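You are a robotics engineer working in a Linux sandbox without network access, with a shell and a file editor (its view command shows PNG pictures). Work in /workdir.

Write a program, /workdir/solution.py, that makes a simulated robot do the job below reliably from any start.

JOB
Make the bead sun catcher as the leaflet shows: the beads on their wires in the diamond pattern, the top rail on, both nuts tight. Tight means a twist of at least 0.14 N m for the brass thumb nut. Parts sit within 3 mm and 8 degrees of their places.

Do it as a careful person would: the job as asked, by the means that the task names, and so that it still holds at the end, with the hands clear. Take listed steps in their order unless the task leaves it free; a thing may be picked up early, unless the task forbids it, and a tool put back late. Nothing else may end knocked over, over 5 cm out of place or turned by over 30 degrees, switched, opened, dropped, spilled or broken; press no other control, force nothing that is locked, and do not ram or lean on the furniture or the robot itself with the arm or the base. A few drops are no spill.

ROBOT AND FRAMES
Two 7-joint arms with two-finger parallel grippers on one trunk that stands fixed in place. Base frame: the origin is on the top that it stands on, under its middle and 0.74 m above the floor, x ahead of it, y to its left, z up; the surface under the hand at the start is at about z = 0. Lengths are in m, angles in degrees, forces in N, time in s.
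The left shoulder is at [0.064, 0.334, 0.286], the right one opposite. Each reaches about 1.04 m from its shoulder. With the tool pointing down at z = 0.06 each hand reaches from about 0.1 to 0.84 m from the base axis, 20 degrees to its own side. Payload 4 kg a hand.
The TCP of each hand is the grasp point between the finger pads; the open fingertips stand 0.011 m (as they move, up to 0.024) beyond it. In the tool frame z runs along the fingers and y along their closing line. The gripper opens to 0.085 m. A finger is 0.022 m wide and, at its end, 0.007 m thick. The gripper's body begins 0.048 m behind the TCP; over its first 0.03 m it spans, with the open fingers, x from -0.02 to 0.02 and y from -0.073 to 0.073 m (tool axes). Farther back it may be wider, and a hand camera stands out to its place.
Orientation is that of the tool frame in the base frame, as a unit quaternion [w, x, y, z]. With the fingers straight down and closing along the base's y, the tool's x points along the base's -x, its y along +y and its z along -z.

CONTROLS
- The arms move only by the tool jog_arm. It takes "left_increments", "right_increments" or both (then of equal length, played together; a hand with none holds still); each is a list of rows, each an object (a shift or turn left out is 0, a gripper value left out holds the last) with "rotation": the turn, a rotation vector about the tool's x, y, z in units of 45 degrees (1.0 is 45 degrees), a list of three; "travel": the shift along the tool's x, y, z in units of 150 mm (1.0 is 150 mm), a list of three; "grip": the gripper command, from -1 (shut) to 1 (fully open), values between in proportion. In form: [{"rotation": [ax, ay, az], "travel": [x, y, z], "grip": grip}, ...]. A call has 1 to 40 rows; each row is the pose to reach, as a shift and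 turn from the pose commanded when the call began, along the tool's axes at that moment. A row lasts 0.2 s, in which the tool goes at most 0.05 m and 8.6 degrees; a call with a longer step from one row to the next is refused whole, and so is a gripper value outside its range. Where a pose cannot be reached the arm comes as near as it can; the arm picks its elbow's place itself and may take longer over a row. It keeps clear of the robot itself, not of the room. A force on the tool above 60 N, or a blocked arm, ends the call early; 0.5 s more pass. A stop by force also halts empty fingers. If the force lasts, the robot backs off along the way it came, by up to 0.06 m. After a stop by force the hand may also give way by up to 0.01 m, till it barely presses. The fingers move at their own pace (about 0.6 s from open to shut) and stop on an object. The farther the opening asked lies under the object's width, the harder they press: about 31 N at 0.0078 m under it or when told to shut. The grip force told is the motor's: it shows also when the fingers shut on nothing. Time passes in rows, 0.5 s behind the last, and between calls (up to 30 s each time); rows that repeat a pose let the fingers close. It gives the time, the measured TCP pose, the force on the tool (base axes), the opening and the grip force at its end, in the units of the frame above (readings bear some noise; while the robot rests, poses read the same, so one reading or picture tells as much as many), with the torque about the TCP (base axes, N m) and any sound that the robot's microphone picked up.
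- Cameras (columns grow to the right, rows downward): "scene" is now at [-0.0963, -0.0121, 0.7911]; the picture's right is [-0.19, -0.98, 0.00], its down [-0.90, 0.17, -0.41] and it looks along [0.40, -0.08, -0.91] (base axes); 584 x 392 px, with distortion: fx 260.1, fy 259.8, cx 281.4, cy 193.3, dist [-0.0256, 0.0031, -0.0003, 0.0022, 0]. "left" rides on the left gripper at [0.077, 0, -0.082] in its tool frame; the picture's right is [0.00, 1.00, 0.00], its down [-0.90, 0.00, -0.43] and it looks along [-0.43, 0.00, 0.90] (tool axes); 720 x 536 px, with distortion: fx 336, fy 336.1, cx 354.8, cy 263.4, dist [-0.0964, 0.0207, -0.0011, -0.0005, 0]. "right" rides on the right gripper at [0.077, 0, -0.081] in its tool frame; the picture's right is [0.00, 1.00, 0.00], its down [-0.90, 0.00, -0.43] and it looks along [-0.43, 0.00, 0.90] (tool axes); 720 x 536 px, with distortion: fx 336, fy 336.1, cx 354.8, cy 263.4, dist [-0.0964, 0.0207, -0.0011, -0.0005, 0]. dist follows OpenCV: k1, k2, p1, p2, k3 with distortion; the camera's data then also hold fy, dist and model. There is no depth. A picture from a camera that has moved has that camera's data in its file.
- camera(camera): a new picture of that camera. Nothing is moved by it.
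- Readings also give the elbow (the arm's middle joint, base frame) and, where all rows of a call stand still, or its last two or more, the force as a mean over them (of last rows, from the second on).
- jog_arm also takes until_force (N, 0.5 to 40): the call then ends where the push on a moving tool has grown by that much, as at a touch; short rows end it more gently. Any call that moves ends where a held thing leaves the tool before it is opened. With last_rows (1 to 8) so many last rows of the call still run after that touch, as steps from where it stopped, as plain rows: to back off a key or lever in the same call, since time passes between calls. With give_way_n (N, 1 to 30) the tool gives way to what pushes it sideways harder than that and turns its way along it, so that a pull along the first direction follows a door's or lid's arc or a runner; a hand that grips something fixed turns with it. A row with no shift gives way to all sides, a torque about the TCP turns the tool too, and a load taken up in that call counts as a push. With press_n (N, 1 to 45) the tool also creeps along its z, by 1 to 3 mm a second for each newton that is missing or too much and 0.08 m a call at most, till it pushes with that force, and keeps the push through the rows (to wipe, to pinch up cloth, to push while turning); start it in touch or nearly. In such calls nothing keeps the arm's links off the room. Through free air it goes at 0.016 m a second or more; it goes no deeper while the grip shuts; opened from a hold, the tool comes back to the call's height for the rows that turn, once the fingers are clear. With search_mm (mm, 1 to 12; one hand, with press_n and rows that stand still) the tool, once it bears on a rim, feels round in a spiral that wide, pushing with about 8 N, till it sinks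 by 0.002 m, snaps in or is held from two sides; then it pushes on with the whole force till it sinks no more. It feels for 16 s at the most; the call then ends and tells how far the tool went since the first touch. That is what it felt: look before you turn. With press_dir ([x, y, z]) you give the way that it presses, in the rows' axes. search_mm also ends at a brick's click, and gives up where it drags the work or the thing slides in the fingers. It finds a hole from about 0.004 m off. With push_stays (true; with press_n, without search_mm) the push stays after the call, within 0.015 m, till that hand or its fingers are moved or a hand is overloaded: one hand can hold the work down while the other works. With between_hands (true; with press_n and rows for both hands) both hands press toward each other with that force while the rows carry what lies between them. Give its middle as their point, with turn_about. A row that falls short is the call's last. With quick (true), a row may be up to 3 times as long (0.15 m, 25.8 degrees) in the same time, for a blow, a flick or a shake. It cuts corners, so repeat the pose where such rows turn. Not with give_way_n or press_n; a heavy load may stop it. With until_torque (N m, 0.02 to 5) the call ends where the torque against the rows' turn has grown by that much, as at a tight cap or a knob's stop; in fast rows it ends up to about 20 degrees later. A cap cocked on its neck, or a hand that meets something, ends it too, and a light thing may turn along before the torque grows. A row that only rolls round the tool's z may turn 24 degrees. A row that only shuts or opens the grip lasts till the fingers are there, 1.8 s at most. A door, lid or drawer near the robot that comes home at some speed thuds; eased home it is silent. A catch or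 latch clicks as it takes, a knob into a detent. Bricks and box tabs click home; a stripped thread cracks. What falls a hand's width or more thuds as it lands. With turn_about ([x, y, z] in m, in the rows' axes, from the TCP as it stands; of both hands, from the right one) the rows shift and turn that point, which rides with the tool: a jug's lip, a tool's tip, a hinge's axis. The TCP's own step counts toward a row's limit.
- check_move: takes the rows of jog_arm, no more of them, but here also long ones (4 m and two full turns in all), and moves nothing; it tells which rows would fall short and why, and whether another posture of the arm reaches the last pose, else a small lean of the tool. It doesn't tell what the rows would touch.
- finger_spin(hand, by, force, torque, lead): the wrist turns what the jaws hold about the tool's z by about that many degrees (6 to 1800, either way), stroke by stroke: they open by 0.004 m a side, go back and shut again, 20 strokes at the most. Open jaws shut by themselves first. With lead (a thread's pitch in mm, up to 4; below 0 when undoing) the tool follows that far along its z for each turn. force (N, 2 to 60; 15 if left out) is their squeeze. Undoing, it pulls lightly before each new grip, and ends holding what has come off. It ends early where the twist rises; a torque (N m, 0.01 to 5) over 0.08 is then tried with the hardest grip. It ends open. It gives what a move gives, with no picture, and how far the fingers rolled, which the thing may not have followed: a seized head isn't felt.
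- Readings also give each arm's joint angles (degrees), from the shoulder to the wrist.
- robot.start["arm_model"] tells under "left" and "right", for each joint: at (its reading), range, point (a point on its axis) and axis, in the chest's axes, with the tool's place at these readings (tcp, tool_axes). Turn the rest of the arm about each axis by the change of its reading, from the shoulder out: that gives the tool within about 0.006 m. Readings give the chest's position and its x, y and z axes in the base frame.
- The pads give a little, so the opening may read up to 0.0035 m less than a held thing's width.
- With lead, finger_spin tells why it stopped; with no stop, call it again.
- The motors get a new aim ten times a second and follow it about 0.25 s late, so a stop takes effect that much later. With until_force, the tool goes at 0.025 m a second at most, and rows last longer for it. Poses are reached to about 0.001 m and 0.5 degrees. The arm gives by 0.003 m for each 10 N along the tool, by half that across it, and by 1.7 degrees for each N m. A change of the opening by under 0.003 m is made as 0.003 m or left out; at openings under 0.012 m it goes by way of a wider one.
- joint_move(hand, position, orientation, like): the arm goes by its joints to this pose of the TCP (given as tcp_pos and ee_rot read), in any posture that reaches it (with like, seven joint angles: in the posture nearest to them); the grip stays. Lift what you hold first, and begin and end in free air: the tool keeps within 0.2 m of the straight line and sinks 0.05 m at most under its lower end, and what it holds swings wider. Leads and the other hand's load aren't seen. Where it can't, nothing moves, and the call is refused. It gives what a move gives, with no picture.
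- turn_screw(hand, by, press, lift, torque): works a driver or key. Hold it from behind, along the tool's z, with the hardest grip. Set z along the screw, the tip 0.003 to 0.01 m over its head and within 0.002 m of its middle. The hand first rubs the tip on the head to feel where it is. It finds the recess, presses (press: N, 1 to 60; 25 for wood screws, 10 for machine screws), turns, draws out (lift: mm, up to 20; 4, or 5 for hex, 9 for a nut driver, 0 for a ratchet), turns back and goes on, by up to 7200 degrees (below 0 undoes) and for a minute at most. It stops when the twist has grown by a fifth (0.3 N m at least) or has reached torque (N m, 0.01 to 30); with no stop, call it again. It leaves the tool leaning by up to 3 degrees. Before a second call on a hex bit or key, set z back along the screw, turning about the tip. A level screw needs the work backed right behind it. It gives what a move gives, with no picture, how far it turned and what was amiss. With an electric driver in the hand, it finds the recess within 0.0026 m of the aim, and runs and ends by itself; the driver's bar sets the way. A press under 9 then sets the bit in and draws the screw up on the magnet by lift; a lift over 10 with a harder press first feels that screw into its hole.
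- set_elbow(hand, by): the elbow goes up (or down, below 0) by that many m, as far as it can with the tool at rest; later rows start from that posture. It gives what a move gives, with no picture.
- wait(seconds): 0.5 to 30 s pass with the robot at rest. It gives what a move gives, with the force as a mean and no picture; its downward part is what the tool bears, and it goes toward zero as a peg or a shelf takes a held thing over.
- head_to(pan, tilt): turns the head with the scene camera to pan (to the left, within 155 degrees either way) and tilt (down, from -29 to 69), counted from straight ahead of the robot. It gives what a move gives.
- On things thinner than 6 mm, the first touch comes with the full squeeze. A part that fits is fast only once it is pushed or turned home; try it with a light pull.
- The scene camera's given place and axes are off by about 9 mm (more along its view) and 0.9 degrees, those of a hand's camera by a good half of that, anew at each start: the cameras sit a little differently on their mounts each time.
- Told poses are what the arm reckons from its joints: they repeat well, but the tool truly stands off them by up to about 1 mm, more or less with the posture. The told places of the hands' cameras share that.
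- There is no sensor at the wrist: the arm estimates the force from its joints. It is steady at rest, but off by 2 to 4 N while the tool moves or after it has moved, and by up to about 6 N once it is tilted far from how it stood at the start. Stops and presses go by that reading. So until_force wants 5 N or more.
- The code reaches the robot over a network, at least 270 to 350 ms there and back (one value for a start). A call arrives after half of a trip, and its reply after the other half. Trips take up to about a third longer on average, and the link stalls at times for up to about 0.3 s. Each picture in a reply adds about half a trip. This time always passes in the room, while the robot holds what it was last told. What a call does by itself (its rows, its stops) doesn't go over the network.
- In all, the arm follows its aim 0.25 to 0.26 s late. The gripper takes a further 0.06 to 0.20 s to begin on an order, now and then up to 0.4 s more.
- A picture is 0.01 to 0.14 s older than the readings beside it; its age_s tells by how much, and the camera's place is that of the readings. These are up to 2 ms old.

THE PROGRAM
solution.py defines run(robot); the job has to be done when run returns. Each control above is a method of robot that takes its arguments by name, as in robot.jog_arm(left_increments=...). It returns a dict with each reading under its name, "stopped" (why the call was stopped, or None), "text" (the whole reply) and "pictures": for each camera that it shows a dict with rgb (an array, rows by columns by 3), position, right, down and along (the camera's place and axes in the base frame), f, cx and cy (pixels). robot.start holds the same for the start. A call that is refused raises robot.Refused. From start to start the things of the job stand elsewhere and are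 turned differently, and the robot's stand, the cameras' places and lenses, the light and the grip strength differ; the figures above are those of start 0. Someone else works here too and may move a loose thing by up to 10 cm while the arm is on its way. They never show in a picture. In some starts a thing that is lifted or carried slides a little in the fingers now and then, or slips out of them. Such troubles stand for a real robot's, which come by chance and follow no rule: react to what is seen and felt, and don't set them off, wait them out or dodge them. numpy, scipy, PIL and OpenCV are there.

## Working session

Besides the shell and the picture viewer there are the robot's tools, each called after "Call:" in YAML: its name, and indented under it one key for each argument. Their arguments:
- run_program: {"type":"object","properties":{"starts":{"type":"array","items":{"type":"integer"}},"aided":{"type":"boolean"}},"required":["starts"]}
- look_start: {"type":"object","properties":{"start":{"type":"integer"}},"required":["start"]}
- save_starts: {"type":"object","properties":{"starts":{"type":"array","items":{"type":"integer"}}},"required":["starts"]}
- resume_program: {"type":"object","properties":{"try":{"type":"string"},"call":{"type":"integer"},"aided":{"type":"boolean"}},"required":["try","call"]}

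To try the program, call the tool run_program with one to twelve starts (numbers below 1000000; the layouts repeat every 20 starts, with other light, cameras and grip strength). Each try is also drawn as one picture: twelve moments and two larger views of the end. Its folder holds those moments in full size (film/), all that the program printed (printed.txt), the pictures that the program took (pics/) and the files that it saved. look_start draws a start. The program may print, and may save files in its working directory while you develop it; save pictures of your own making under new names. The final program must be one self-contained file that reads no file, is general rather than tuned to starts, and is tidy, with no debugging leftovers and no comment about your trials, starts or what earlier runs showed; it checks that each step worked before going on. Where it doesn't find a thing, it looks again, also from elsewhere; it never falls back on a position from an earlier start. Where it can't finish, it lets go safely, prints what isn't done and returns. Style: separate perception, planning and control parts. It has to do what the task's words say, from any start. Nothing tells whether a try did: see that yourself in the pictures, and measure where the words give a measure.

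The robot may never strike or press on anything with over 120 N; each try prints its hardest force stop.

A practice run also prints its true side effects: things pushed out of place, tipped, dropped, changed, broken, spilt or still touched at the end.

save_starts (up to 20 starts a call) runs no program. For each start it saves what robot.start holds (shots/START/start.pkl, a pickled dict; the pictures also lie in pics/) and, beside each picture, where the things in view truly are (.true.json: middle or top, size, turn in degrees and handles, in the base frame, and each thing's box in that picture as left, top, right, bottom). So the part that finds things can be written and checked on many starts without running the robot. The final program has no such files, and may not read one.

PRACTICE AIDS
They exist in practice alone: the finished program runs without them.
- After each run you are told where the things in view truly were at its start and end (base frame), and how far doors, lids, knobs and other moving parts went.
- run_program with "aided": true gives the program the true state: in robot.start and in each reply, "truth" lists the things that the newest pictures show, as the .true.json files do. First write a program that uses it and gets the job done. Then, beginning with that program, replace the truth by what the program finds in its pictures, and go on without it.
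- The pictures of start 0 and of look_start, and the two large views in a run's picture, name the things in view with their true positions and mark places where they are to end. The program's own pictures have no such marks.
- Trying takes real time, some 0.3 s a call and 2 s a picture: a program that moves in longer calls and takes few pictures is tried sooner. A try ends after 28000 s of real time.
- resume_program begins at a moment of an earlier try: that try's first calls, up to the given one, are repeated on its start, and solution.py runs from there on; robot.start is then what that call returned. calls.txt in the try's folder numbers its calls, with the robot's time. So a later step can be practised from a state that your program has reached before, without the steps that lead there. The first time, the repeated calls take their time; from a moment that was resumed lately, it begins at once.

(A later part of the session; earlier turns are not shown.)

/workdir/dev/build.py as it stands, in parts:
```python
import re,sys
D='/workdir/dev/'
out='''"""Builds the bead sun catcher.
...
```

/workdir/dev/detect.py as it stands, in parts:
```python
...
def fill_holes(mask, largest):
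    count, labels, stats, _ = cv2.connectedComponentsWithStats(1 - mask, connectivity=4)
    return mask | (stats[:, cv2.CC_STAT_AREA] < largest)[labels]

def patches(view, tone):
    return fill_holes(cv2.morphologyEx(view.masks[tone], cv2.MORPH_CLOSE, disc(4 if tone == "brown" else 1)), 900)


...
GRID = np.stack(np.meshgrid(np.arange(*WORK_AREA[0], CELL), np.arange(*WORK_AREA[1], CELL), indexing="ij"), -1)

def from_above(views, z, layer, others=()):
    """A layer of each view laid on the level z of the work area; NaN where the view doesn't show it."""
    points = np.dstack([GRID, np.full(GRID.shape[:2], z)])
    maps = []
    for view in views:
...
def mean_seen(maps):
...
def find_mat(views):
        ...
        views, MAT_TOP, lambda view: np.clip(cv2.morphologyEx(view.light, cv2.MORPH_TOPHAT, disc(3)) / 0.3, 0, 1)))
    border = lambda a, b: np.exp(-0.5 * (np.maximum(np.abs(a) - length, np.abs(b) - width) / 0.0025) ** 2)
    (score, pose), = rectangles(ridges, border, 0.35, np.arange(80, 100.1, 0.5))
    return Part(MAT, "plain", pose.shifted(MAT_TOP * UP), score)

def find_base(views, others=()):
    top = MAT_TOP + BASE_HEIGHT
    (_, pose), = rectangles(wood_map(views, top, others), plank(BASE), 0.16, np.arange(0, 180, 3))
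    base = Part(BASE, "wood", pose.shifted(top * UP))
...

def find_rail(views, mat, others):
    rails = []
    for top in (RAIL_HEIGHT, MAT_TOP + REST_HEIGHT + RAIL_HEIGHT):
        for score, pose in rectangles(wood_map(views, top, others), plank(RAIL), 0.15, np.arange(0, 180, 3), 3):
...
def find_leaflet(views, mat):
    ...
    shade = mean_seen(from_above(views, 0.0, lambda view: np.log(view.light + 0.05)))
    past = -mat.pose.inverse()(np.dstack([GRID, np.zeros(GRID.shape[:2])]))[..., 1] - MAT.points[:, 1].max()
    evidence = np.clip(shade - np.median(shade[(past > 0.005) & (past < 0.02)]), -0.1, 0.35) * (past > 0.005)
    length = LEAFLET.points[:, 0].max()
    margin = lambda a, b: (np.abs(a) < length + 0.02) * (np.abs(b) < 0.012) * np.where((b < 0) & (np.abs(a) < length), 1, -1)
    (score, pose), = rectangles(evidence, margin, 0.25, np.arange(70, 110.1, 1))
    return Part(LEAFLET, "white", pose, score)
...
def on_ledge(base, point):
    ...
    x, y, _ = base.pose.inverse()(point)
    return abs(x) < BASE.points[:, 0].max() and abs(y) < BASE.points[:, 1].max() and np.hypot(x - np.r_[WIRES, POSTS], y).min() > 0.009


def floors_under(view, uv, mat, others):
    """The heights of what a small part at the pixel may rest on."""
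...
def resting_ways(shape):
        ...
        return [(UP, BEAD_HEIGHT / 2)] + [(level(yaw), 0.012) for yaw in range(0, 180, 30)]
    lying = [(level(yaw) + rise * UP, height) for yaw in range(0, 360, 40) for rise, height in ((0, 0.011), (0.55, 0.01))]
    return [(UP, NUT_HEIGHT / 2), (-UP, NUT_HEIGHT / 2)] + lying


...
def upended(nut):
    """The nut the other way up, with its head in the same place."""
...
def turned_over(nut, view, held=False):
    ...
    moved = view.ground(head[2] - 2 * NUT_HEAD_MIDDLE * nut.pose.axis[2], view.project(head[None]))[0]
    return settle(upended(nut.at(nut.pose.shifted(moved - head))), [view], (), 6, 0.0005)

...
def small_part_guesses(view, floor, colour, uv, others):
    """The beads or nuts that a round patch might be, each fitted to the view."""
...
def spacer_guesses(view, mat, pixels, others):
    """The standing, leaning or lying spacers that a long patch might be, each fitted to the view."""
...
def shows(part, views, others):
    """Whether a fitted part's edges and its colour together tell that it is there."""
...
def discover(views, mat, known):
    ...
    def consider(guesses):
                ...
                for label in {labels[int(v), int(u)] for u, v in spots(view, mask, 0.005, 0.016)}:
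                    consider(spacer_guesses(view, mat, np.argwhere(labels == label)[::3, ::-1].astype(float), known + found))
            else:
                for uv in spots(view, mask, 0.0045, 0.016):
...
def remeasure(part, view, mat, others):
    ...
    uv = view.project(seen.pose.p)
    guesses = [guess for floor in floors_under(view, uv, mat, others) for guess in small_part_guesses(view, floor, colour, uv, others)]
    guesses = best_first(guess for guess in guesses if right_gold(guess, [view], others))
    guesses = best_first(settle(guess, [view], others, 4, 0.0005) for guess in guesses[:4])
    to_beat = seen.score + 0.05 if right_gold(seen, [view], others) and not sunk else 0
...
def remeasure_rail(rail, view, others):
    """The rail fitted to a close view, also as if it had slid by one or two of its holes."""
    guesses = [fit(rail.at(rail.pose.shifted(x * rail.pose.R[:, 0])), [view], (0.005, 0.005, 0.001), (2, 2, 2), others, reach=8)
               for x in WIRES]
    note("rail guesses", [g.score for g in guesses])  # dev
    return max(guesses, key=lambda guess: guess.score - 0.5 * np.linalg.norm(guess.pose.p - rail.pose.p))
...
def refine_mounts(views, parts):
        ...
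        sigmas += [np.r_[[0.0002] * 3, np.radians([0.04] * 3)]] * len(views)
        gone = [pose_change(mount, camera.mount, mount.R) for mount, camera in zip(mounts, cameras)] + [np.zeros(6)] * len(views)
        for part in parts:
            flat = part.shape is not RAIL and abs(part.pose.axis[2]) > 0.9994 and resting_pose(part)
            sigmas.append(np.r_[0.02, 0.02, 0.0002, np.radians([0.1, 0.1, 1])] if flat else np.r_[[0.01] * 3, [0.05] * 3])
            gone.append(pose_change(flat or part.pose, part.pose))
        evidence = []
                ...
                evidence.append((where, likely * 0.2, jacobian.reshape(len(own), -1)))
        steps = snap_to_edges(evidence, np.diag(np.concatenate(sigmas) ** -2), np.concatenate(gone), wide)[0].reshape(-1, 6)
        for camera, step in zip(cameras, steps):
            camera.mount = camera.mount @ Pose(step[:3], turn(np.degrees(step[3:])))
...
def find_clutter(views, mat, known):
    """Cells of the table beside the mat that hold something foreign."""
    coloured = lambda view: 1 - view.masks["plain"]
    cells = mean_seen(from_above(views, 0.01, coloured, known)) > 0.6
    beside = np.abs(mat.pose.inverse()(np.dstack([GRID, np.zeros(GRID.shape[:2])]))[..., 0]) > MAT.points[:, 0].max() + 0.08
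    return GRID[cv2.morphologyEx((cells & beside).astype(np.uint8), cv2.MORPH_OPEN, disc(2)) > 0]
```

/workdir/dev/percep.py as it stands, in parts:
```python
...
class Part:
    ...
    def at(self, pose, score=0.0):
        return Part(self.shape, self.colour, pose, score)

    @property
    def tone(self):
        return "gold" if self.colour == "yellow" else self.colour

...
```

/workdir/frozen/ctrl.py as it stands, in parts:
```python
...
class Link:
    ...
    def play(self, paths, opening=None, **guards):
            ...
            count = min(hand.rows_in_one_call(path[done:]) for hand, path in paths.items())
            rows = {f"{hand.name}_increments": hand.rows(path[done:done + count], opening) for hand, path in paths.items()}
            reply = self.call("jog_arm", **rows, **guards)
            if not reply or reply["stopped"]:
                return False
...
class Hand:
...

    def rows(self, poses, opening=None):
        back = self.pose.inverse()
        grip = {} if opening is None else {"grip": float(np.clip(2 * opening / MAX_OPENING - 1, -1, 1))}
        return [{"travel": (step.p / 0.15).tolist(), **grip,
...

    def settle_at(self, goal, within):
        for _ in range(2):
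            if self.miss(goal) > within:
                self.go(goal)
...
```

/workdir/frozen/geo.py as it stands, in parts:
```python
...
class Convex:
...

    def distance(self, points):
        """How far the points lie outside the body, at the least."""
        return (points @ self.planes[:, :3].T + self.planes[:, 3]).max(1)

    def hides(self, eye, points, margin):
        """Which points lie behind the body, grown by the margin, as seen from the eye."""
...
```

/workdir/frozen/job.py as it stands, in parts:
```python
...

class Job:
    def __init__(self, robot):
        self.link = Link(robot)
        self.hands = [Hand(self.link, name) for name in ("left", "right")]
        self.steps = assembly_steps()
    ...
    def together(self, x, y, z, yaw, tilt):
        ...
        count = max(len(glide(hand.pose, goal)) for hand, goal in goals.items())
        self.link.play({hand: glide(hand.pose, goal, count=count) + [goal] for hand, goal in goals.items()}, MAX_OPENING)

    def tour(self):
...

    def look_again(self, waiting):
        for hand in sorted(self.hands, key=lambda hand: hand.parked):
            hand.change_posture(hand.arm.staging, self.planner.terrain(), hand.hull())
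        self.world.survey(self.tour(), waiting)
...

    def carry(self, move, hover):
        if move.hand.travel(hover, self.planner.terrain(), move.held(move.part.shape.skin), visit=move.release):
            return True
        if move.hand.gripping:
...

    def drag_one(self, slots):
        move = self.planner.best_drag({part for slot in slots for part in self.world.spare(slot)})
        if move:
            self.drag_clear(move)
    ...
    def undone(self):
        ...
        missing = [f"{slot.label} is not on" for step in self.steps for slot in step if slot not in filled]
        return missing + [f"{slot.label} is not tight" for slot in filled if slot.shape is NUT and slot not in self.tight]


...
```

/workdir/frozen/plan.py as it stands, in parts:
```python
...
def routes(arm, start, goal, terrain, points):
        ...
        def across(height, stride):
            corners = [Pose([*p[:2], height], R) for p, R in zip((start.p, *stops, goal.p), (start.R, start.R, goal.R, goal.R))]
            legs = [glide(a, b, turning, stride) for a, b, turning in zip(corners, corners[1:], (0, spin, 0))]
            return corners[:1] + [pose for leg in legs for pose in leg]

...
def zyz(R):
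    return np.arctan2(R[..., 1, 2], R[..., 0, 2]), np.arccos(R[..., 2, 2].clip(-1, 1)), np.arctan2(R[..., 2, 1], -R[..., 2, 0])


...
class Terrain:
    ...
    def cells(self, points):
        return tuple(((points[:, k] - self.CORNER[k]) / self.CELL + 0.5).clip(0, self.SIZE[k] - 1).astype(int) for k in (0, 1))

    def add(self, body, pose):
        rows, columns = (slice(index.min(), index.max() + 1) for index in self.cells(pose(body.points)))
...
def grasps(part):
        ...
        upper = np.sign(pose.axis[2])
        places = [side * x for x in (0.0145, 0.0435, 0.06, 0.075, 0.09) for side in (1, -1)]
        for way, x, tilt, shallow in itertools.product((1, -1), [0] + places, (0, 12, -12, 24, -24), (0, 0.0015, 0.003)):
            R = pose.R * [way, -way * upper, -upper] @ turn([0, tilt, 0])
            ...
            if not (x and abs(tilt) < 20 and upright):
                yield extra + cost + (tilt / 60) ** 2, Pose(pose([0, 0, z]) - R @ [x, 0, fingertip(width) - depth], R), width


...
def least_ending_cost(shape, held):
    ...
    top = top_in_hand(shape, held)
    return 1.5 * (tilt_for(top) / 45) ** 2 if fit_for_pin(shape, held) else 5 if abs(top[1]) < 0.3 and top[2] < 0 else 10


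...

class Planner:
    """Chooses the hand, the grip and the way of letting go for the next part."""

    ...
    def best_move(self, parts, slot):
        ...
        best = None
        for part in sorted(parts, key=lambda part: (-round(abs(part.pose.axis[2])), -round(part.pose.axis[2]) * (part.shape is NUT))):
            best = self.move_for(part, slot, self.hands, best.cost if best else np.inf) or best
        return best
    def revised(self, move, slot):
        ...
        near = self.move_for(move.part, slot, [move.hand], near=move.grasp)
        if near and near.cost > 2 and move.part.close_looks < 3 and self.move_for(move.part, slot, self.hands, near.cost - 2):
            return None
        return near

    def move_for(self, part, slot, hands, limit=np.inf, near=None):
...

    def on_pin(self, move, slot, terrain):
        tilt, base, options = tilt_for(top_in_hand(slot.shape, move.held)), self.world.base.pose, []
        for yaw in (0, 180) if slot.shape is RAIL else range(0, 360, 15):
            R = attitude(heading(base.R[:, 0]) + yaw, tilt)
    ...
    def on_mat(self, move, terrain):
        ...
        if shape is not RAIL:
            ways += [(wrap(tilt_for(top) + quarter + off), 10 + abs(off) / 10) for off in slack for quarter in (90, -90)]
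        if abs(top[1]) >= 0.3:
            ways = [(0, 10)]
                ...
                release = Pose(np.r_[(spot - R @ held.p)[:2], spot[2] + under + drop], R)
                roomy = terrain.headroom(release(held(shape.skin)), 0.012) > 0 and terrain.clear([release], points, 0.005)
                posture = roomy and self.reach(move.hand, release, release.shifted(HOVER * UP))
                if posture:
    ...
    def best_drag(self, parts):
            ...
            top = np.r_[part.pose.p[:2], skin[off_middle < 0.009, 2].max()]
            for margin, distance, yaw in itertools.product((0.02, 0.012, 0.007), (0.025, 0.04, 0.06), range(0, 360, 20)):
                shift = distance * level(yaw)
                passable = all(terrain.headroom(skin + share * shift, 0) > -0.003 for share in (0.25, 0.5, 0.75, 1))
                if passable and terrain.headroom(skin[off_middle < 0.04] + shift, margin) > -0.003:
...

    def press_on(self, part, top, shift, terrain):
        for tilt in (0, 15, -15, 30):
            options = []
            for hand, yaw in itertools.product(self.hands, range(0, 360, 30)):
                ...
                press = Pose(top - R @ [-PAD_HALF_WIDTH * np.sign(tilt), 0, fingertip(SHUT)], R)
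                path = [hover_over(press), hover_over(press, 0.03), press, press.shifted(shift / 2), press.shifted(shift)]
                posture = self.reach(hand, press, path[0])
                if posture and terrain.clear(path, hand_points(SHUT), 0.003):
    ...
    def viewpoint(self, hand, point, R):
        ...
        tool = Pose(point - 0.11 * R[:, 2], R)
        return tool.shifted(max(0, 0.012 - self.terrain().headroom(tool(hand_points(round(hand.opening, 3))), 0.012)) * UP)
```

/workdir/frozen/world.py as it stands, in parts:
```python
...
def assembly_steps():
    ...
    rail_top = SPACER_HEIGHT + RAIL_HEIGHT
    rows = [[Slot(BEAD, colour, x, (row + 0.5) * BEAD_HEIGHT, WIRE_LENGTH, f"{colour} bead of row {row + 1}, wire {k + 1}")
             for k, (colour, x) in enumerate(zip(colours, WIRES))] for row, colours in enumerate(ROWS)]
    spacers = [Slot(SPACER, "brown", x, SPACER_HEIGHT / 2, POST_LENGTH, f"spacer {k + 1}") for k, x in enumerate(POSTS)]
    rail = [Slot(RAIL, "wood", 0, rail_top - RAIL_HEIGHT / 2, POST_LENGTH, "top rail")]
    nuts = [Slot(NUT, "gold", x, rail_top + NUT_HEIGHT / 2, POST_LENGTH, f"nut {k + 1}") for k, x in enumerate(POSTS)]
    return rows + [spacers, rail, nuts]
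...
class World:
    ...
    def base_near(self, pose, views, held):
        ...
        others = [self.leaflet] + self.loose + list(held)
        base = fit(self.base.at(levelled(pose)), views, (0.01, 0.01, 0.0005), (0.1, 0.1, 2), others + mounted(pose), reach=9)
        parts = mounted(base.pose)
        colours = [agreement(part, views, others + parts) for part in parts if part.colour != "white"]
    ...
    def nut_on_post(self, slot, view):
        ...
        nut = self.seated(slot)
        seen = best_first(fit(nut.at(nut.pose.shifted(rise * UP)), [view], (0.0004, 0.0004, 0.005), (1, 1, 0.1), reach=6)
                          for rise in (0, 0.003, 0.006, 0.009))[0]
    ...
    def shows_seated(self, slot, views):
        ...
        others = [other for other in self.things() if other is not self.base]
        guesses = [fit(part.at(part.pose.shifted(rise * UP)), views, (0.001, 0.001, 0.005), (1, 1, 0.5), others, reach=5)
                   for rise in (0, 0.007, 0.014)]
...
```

```bash
cd /workdir; cp solution.py /tmp/before.py; cat > /tmp/e.py <<'F'
import sys; sys.path.insert(0,'/workdir/dev')
from ed import sub
D='/workdir/dev/'
sub(D+'geo.py',('''    def distance(self, points):
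        """How far the points lie outside the body, at the least."""
        return (points @ self.planes[:, :3].T + self.planes[:, 3]).max(1)

''',''))
sub(D+'detect.py',
('''    count, labels, stats, _ = cv2''','''    _, labels, stats, _ = cv2'''),
('''    margin = lambda a, b: (np.abs(a) < length + 0.02) * (np.abs(b) < 0.012) * np.where((b < 0) & (np.abs(a) < length), 1, -1)
''','''
    def margin(a, b):
        return (np.abs(a) < length + 0.02) * (np.abs(b) < 0.012) * np.where((b < 0) & (np.abs(a) < length), 1, -1)

'''),
('''    border = lambda a, b: np.exp(-0.5 * (np.maximum(np.abs(a) - length, np.abs(b) - width) / 0.0025) ** 2)
''','''
    def border(a, b):
        return np.exp(-0.5 * (np.maximum(np.abs(a) - length, np.abs(b) - width) / 0.0025) ** 2)

'''),
('''    return abs(x) < BASE.points[:, 0].max() and abs(y) < BASE.points[:, 1].max() and np.hypot(x - np.r_[WIRES, POSTS], y).min() > 0.009
''','''    length, width, _ = BASE.points.max(0)
    return abs(x) < length and abs(y) < width and np.hypot(x - np.r_[WIRES, POSTS], y).min() > 0.009
'''),
('''    lying = [(level(yaw) + rise * UP, height) for yaw in range(0, 360, 40) for rise, height in ((0, 0.011), (0.55, 0.01))]
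''','''    lying = [(level(yaw) + rise * UP, height)
             for yaw in range(0, 360, 40) for rise, height in ((0, 0.011), (0.55, 0.01))]
'''),
('''                    consider(spacer_guesses(view, mat, np.argwhere(labels == label)[::3, ::-1].astype(float), known + found))
''','''                    pixels = np.argwhere(labels == label)[::3, ::-1].astype(float)
                    consider(spacer_guesses(view, mat, pixels, known + found))
'''),
('''    guesses = [guess for floor in floors_under(view, uv, mat, others) for guess in small_part_guesses(view, floor, colour, uv, others)]
''','''    guesses = [guess for floor in floors_under(view, uv, mat, others)
               for guess in small_part_guesses(view, floor, colour, uv, others)]
'''),
('''    guesses = [fit(rail.at(rail.pose.shifted(x * rail.pose.R[:, 0])), [view], (0.005, 0.005, 0.001), (2, 2, 2), others, reach=8)
               for x in WIRES]
''','''    guesses = [fit(rail.shifted(x * rail.pose.R[:, 0]), [view], (0.005, 0.005, 0.001), (2, 2, 2), others, reach=8)
               for x in WIRES]
'''),
('''upended(nut.at(nut.pose.shifted(moved - head)))''','''upended(nut.shifted(moved - head))'''),
('''        gone = [pose_change(mount, camera.mount, mount.R) for mount, camera in zip(mounts, cameras)] + [np.zeros(6)] * len(views)
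''','''        gone = [pose_change(mount, camera.mount, mount.R) for mount, camera in zip(mounts, cameras)]
        gone += [np.zeros(6)] * len(views)
'''),
('''            sigmas.append(np.r_[0.02, 0.02, 0.0002, np.radians([0.1, 0.1, 1])] if flat else np.r_[[0.01] * 3, [0.05] * 3])
''','''            sigmas.append(np.r_[0.02, 0.02, 0.0002, np.radians([0.1, 0.1, 1])] if flat else np.repeat([0.01, 0.05], 3))
'''),
('''        steps = snap_to_edges(evidence, np.diag(np.concatenate(sigmas) ** -2), np.concatenate(gone), wide)[0].reshape(-1, 6)
''','''        prior = np.diag(np.concatenate(sigmas) ** -2)
        steps = snap_to_edges(evidence, prior, np.concatenate(gone), wide)[0].reshape(-1, 6)
'''),
('''    coloured = lambda view: 1 - view.masks["plain"]
    cells = mean_seen(from_above(views, 0.01, coloured, known)) > 0.6
    beside = np.abs(mat.pose.inverse()(np.dstack([GRID, np.zeros(GRID.shape[:2])]))[..., 0]) > MAT.points[:, 0].max() + 0.08
''','''    cells = mean_seen(from_above(views, 0.01, lambda view: 1 - view.masks["plain"], known)) > 0.6
    beside = np.abs(mat.pose.inverse()(grid_at(0.0))[..., 0]) > MAT.points[:, 0].max() + 0.08
'''),
('''-mat.pose.inverse()(np.dstack([GRID, np.zeros(GRID.shape[:2])]))[..., 1]''','''-mat.pose.inverse()(grid_at(0.0))[..., 1]'''),
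('''    points = np.dstack([GRID, np.full(GRID.shape[:2], z)])
''','''    points = grid_at(z)
'''),
('''def from_above(views''','''def grid_at(z):
    return np.dstack([GRID, np.full(GRID.shape[:2], z)])


def from_above(views'''),
('''def patches(view, tone):
''','''def patches(view, tone):
    """Mask of a colour, with the highlights and bores in it filled."""
'''),
('''def find_base(views, others=()):
''','''def find_base(views, others=()):
    """The base, by its wooden top and then by its edges."""
'''),
('''def find_rail(views, mat, others):
''','''def find_rail(views, mat, others):
    """A list that holds the loose rail, if it shows."""
'''),
)
sub(D+'percep.py',('''        return Part(self.shape, self.colour, pose, score)
''','''        return Part(self.shape, self.colour, pose, score)

    def shifted(self, shift):
        return self.at(self.pose.shifted(shift))
'''))
sub(D+'world.py',
('''    rows = [[Slot(BEAD, colour, x, (row + 0.5) * BEAD_HEIGHT, WIRE_LENGTH, f"{colour} bead of row {row + 1}, wire {k + 1}")
             for k, (colour, x) in enumerate(zip(colours, WIRES))] for row, colours in enumerate(ROWS)]
''','''    rows = [[Slot(BEAD, colour, x, (row - 0.5) * BEAD_HEIGHT, WIRE_LENGTH, f"{colour} bead of row {row}, wire {k}")
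             for k, (colour, x) in enumerate(zip(colours, WIRES), 1)] for row, colours in enumerate(ROWS, 1)]
'''),
('''POST_LENGTH, f"spacer {k + 1}") for k, x in enumerate(POSTS)]''','''POST_LENGTH, f"spacer {k}") for k, x in enumerate(POSTS, 1)]'''),
('''POST_LENGTH, f"nut {k + 1}") for k, x in enumerate(POSTS)]''','''POST_LENGTH, f"nut {k}") for k, x in enumerate(POSTS, 1)]'''),
('''        base = fit(self.base.at(levelled(pose)), views, (0.01, 0.01, 0.0005), (0.1, 0.1, 2), others + mounted(pose), reach=9)
''','''        guess = self.base.at(levelled(pose))
        base = fit(guess, views, (0.01, 0.01, 0.0005), (0.1, 0.1, 2), others + mounted(pose), reach=9)
'''),
('''fit(nut.at(nut.pose.shifted(rise * UP)), [view]''','''fit(nut.shifted(rise * UP), [view]'''),
('''fit(part.at(part.pose.shifted(rise * UP)), views''','''fit(part.shifted(rise * UP), views'''),
)
sub(D+'plan.py',
('''            corners = [Pose([*p[:2], height], R) for p, R in zip((start.p, *stops, goal.p), (start.R, start.R, goal.R, goal.R))]
''','''            corners = [Pose([*p[:2], height], R)
                       for p, R in zip((start.p, *stops, goal.p), (start.R, start.R, goal.R, goal.R))]
'''),
('''    return np.arctan2(R[..., 1, 2], R[..., 0, 2]), np.arccos(R[..., 2, 2].clip(-1, 1)), np.arctan2(R[..., 2, 1], -R[..., 2, 0])
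''','''    """The Euler angles (radians) of a ball joint."""
    return (np.arctan2(R[..., 1, 2], R[..., 0, 2]), np.arccos(R[..., 2, 2].clip(-1, 1)),
            np.arctan2(R[..., 2, 1], -R[..., 2, 0]))
'''),
('''        return tuple(((points[:, k] - self.CORNER[k]) / self.CELL + 0.5).clip(0, self.SIZE[k] - 1).astype(int) for k in (0, 1))
''','''        return tuple(((points[:, k] - self.CORNER[k]) / self.CELL + 0.5).clip(0, self.SIZE[k] - 1).astype(int)
                     for k in (0, 1))
'''),
('''        places = [side * x for x in (0.0145, 0.0435, 0.06, 0.075, 0.09) for side in (1, -1)]
        for way, x, tilt, shallow in itertools.product((1, -1), [0] + places, (0''','''        places = [0] + [side * x for x in (0.0145, 0.0435, 0.06, 0.075, 0.09) for side in (1, -1)]
        for way, x, tilt, shallow in itertools.product((1, -1), places, (0'''),
('''                yield extra + cost + (tilt / 60) ** 2, Pose(pose([0, 0, z]) - R @ [x, 0, fingertip(width) - depth], R), width
''','''                grasp = Pose(pose([0, 0, z]) - R @ [x, 0, fingertip(width) - depth], R)
                yield extra + cost + (tilt / 60) ** 2, grasp, width
'''),
('''    return 1.5 * (tilt_for(top) / 45) ** 2 if fit_for_pin(shape, held) else 5 if abs(top[1]) < 0.3 and top[2] < 0 else 10
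''','''    if fit_for_pin(shape, held):
        return 1.5 * (tilt_for(top) / 45) ** 2
    return 5 if abs(top[1]) < 0.3 and top[2] < 0 else 10
'''),
('''        for part in sorted(parts, key=lambda part: (-round(abs(part.pose.axis[2])), -round(part.pose.axis[2]) * (part.shape is NUT))):
''','''        for part in sorted(parts, key=awkwardness):
'''),
('''class Planner:
''','''def awkwardness(part):
    """Standing parts are easier than lying ones, and a nut is easiest the right way up."""
    upward = round(part.pose.axis[2])
    return -abs(upward), -upward * (part.shape is NUT)


class Planner:
'''),
('''        if near and near.cost > 2 and move.part.close_looks < 3 and self.move_for(move.part, slot, self.hands, near.cost - 2):
            return None
        return near
''','''        awkward = near and near.cost > 2 and move.part.close_looks < 3
        return None if awkward and self.move_for(move.part, slot, self.hands, near.cost - 2) else near
'''),
('''            ways += [(wrap(tilt_for(top) + quarter + off), 10 + abs(off) / 10) for off in slack for quarter in (90, -90)]
''','''            ways += [(wrap(tilt_for(top) + side + off), 10 + abs(off) / 10) for off in slack for side in (90, -90)]
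'''),
('''                roomy = terrain.headroom(release(held(shape.skin)), 0.012) > 0 and terrain.clear([release], points, 0.005)
''','''                roomy = (terrain.headroom(release(held(shape.skin)), 0.012) > 0
                         and terrain.clear([release], points, 0.005))
'''),
('''            for margin, distance, yaw in itertools.product((0.02, 0.012, 0.007), (0.025, 0.04, 0.06), range(0, 360, 20)):
                shift = distance * level(yaw)
''','''            shifts = [distance * level(yaw) for distance in (0.025, 0.04, 0.06) for yaw in range(0, 360, 20)]
            for margin, shift in itertools.product((0.02, 0.012, 0.007), shifts):
'''),
('''                path = [hover_over(press), hover_over(press, 0.03), press, press.shifted(shift / 2), press.shifted(shift)]
''','''                path = [hover_over(press), hover_over(press, 0.03)] + [press.shifted(k * shift) for k in (0, 0.5, 1)]
'''),
('''        return tool.shifted(max(0, 0.012 - self.terrain().headroom(tool(hand_points(round(hand.opening, 3))), 0.012)) * UP)
''','''        room = self.terrain().headroom(tool(hand_points(round(hand.opening, 3))), 0.012)
        return tool.shifted(max(0, 0.012 - room) * UP)
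'''),
('''    def press_on(self, part, top, shift, terrain):
''','''    def press_on(self, part, top, shift, terrain):
        """The easiest move that presses on the part's top and goes along the shift; None if there is none."""
'''),
('''    def on_pin(self, move, slot, terrain):
''','''    def on_pin(self, move, slot, terrain):
        """Ways to bring the part down the slot's pin."""
'''),
)
sub(D+'ctrl.py',
('''            rows = {f"{hand.name}_increments": hand.rows(path[done:done + count], opening) for hand, path in paths.items()}
''','''            rows = {f"{hand.name}_increments": hand.rows(path[done:done + count], opening)
                    for hand, path in paths.items()}
'''),
('''    def rows(self, poses, opening=None):
''','''    def rows(self, poses, opening=None):
        """The poses as rows for jog_arm, from where the tool is now."""
'''),
('''    def settle_at(self, goal, within):
''','''    def settle_at(self, goal, within):
        """Make up for what the last move fell short; False if the tool stays off the pose."""
'''))
sub(D+'job.py',
('''        self.link.play({hand: glide(hand.pose, goal, count=count) + [goal] for hand, goal in goals.items()}, MAX_OPENING)
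''','''        paths = {hand: glide(hand.pose, goal, count=count) + [goal] for hand, goal in goals.items()}
        self.link.play(paths, MAX_OPENING)
'''),
('''        return missing + [f"{slot.label} is not tight" for slot in filled if slot.shape is NUT and slot not in self.tight]
''','''        slack = [f"{slot.label} is not tight" for slot in filled if slot.shape is NUT and slot not in self.tight]
        return missing + slack
'''),
('''class Job:
''','''class Job:
    """The leaflet's steps, with what has been found and done so far."""

'''),
('''    def look_again(self, waiting):
''','''    def look_again(self, waiting):
        """Survey the table anew, from other places."""
'''),
('''    def carry(self, move, hover):
''','''    def carry(self, move, hover):
        """Bring the held part to a pose over where it is let go; False if it didn't get there."""
'''),
('''    def drag_one(self, slots):
''','''    def drag_one(self, slots):
        """Drag one of the slots' parts out of a cramped place; False if that can't be done."""
'''))
F
python /tmp/e.py && python dev/build.py && python dev/lint.py; python dev/t_sunk.py | head -5; python dev/t_drag.py
```

```text
2219 lines; longest 120
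dups []
unused top ['run']
unused methods []
unused attrs []
long 0 120
[]
[ 0.3734 -0.2469  0.013 ] [0.0002 0.0002 1.    ]
 -> [ 0.3735 -0.2462  0.018 ] [ 0.  0. -1.] 0.4660009185863299
[ 0.3732 -0.2467  0.0134] [ 0.0001 -0.      1.    ]
 -> [ 0.3733 -0.2465  0.018 ] [ 0.  0. -1.] 0.4306536373500349
177 [(array([ 0.3733, -0.2473,  0.018 ]), np.float64(-1.0), np.float64(0.46)), (array([0.1908, 0.1667, 0.018 ]), np.float64(1.0), np.float64(0.51))]
ckpt 228 [('nut', array([ 0.375, -0.246,  0.013]), array([ 0.,  0., -1.]))] 0
  move ('right', array([ 20., -20.,   0.]), np.float64(14.643582294746729)) 3.3346974849700928
  drag ('right', array([0., 0., 0.]), array([ 0.0043, -0.0246,  0.    ])) 0.20068097114562988
ckpt 156 [('nut', array([0.229, 0.168, 0.018]), array([0., 0., 1.])), ('nut', array([ 0.373, -0.247,  0.018]), array([ 0., -0., -1.]))] 0
  move ('right', array([90.,  0.,  0.]), np.float64(2.1864335363588525)) 0.3028862476348877
  drag ('right', array([0., 0., 0.]), array([0.025, 0.   , 0.   ])) 0.1791067123413086
  move ('right', array([ 30., -20.,   0.]), np.float64(14.146853528418081)) 2.777116060256958
  drag ('right', array([0., 0., 0.]), array([ 0.0043, -0.0246,  0.    ])) 0.2021191120147705
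ckpt 435 [('nut', array([ 0.376, -0.246,  0.013]), array([ 0.,  0., -1.]))] 0
  move ('right', array([ 20., -20.,   0.]), np.float64(14.636938711134299)) 3.4231908321380615
  drag ('right', array([0., 0., 0.]), array([-0.0043, -0.0246,  0.    ])) 0.19755983352661133
```

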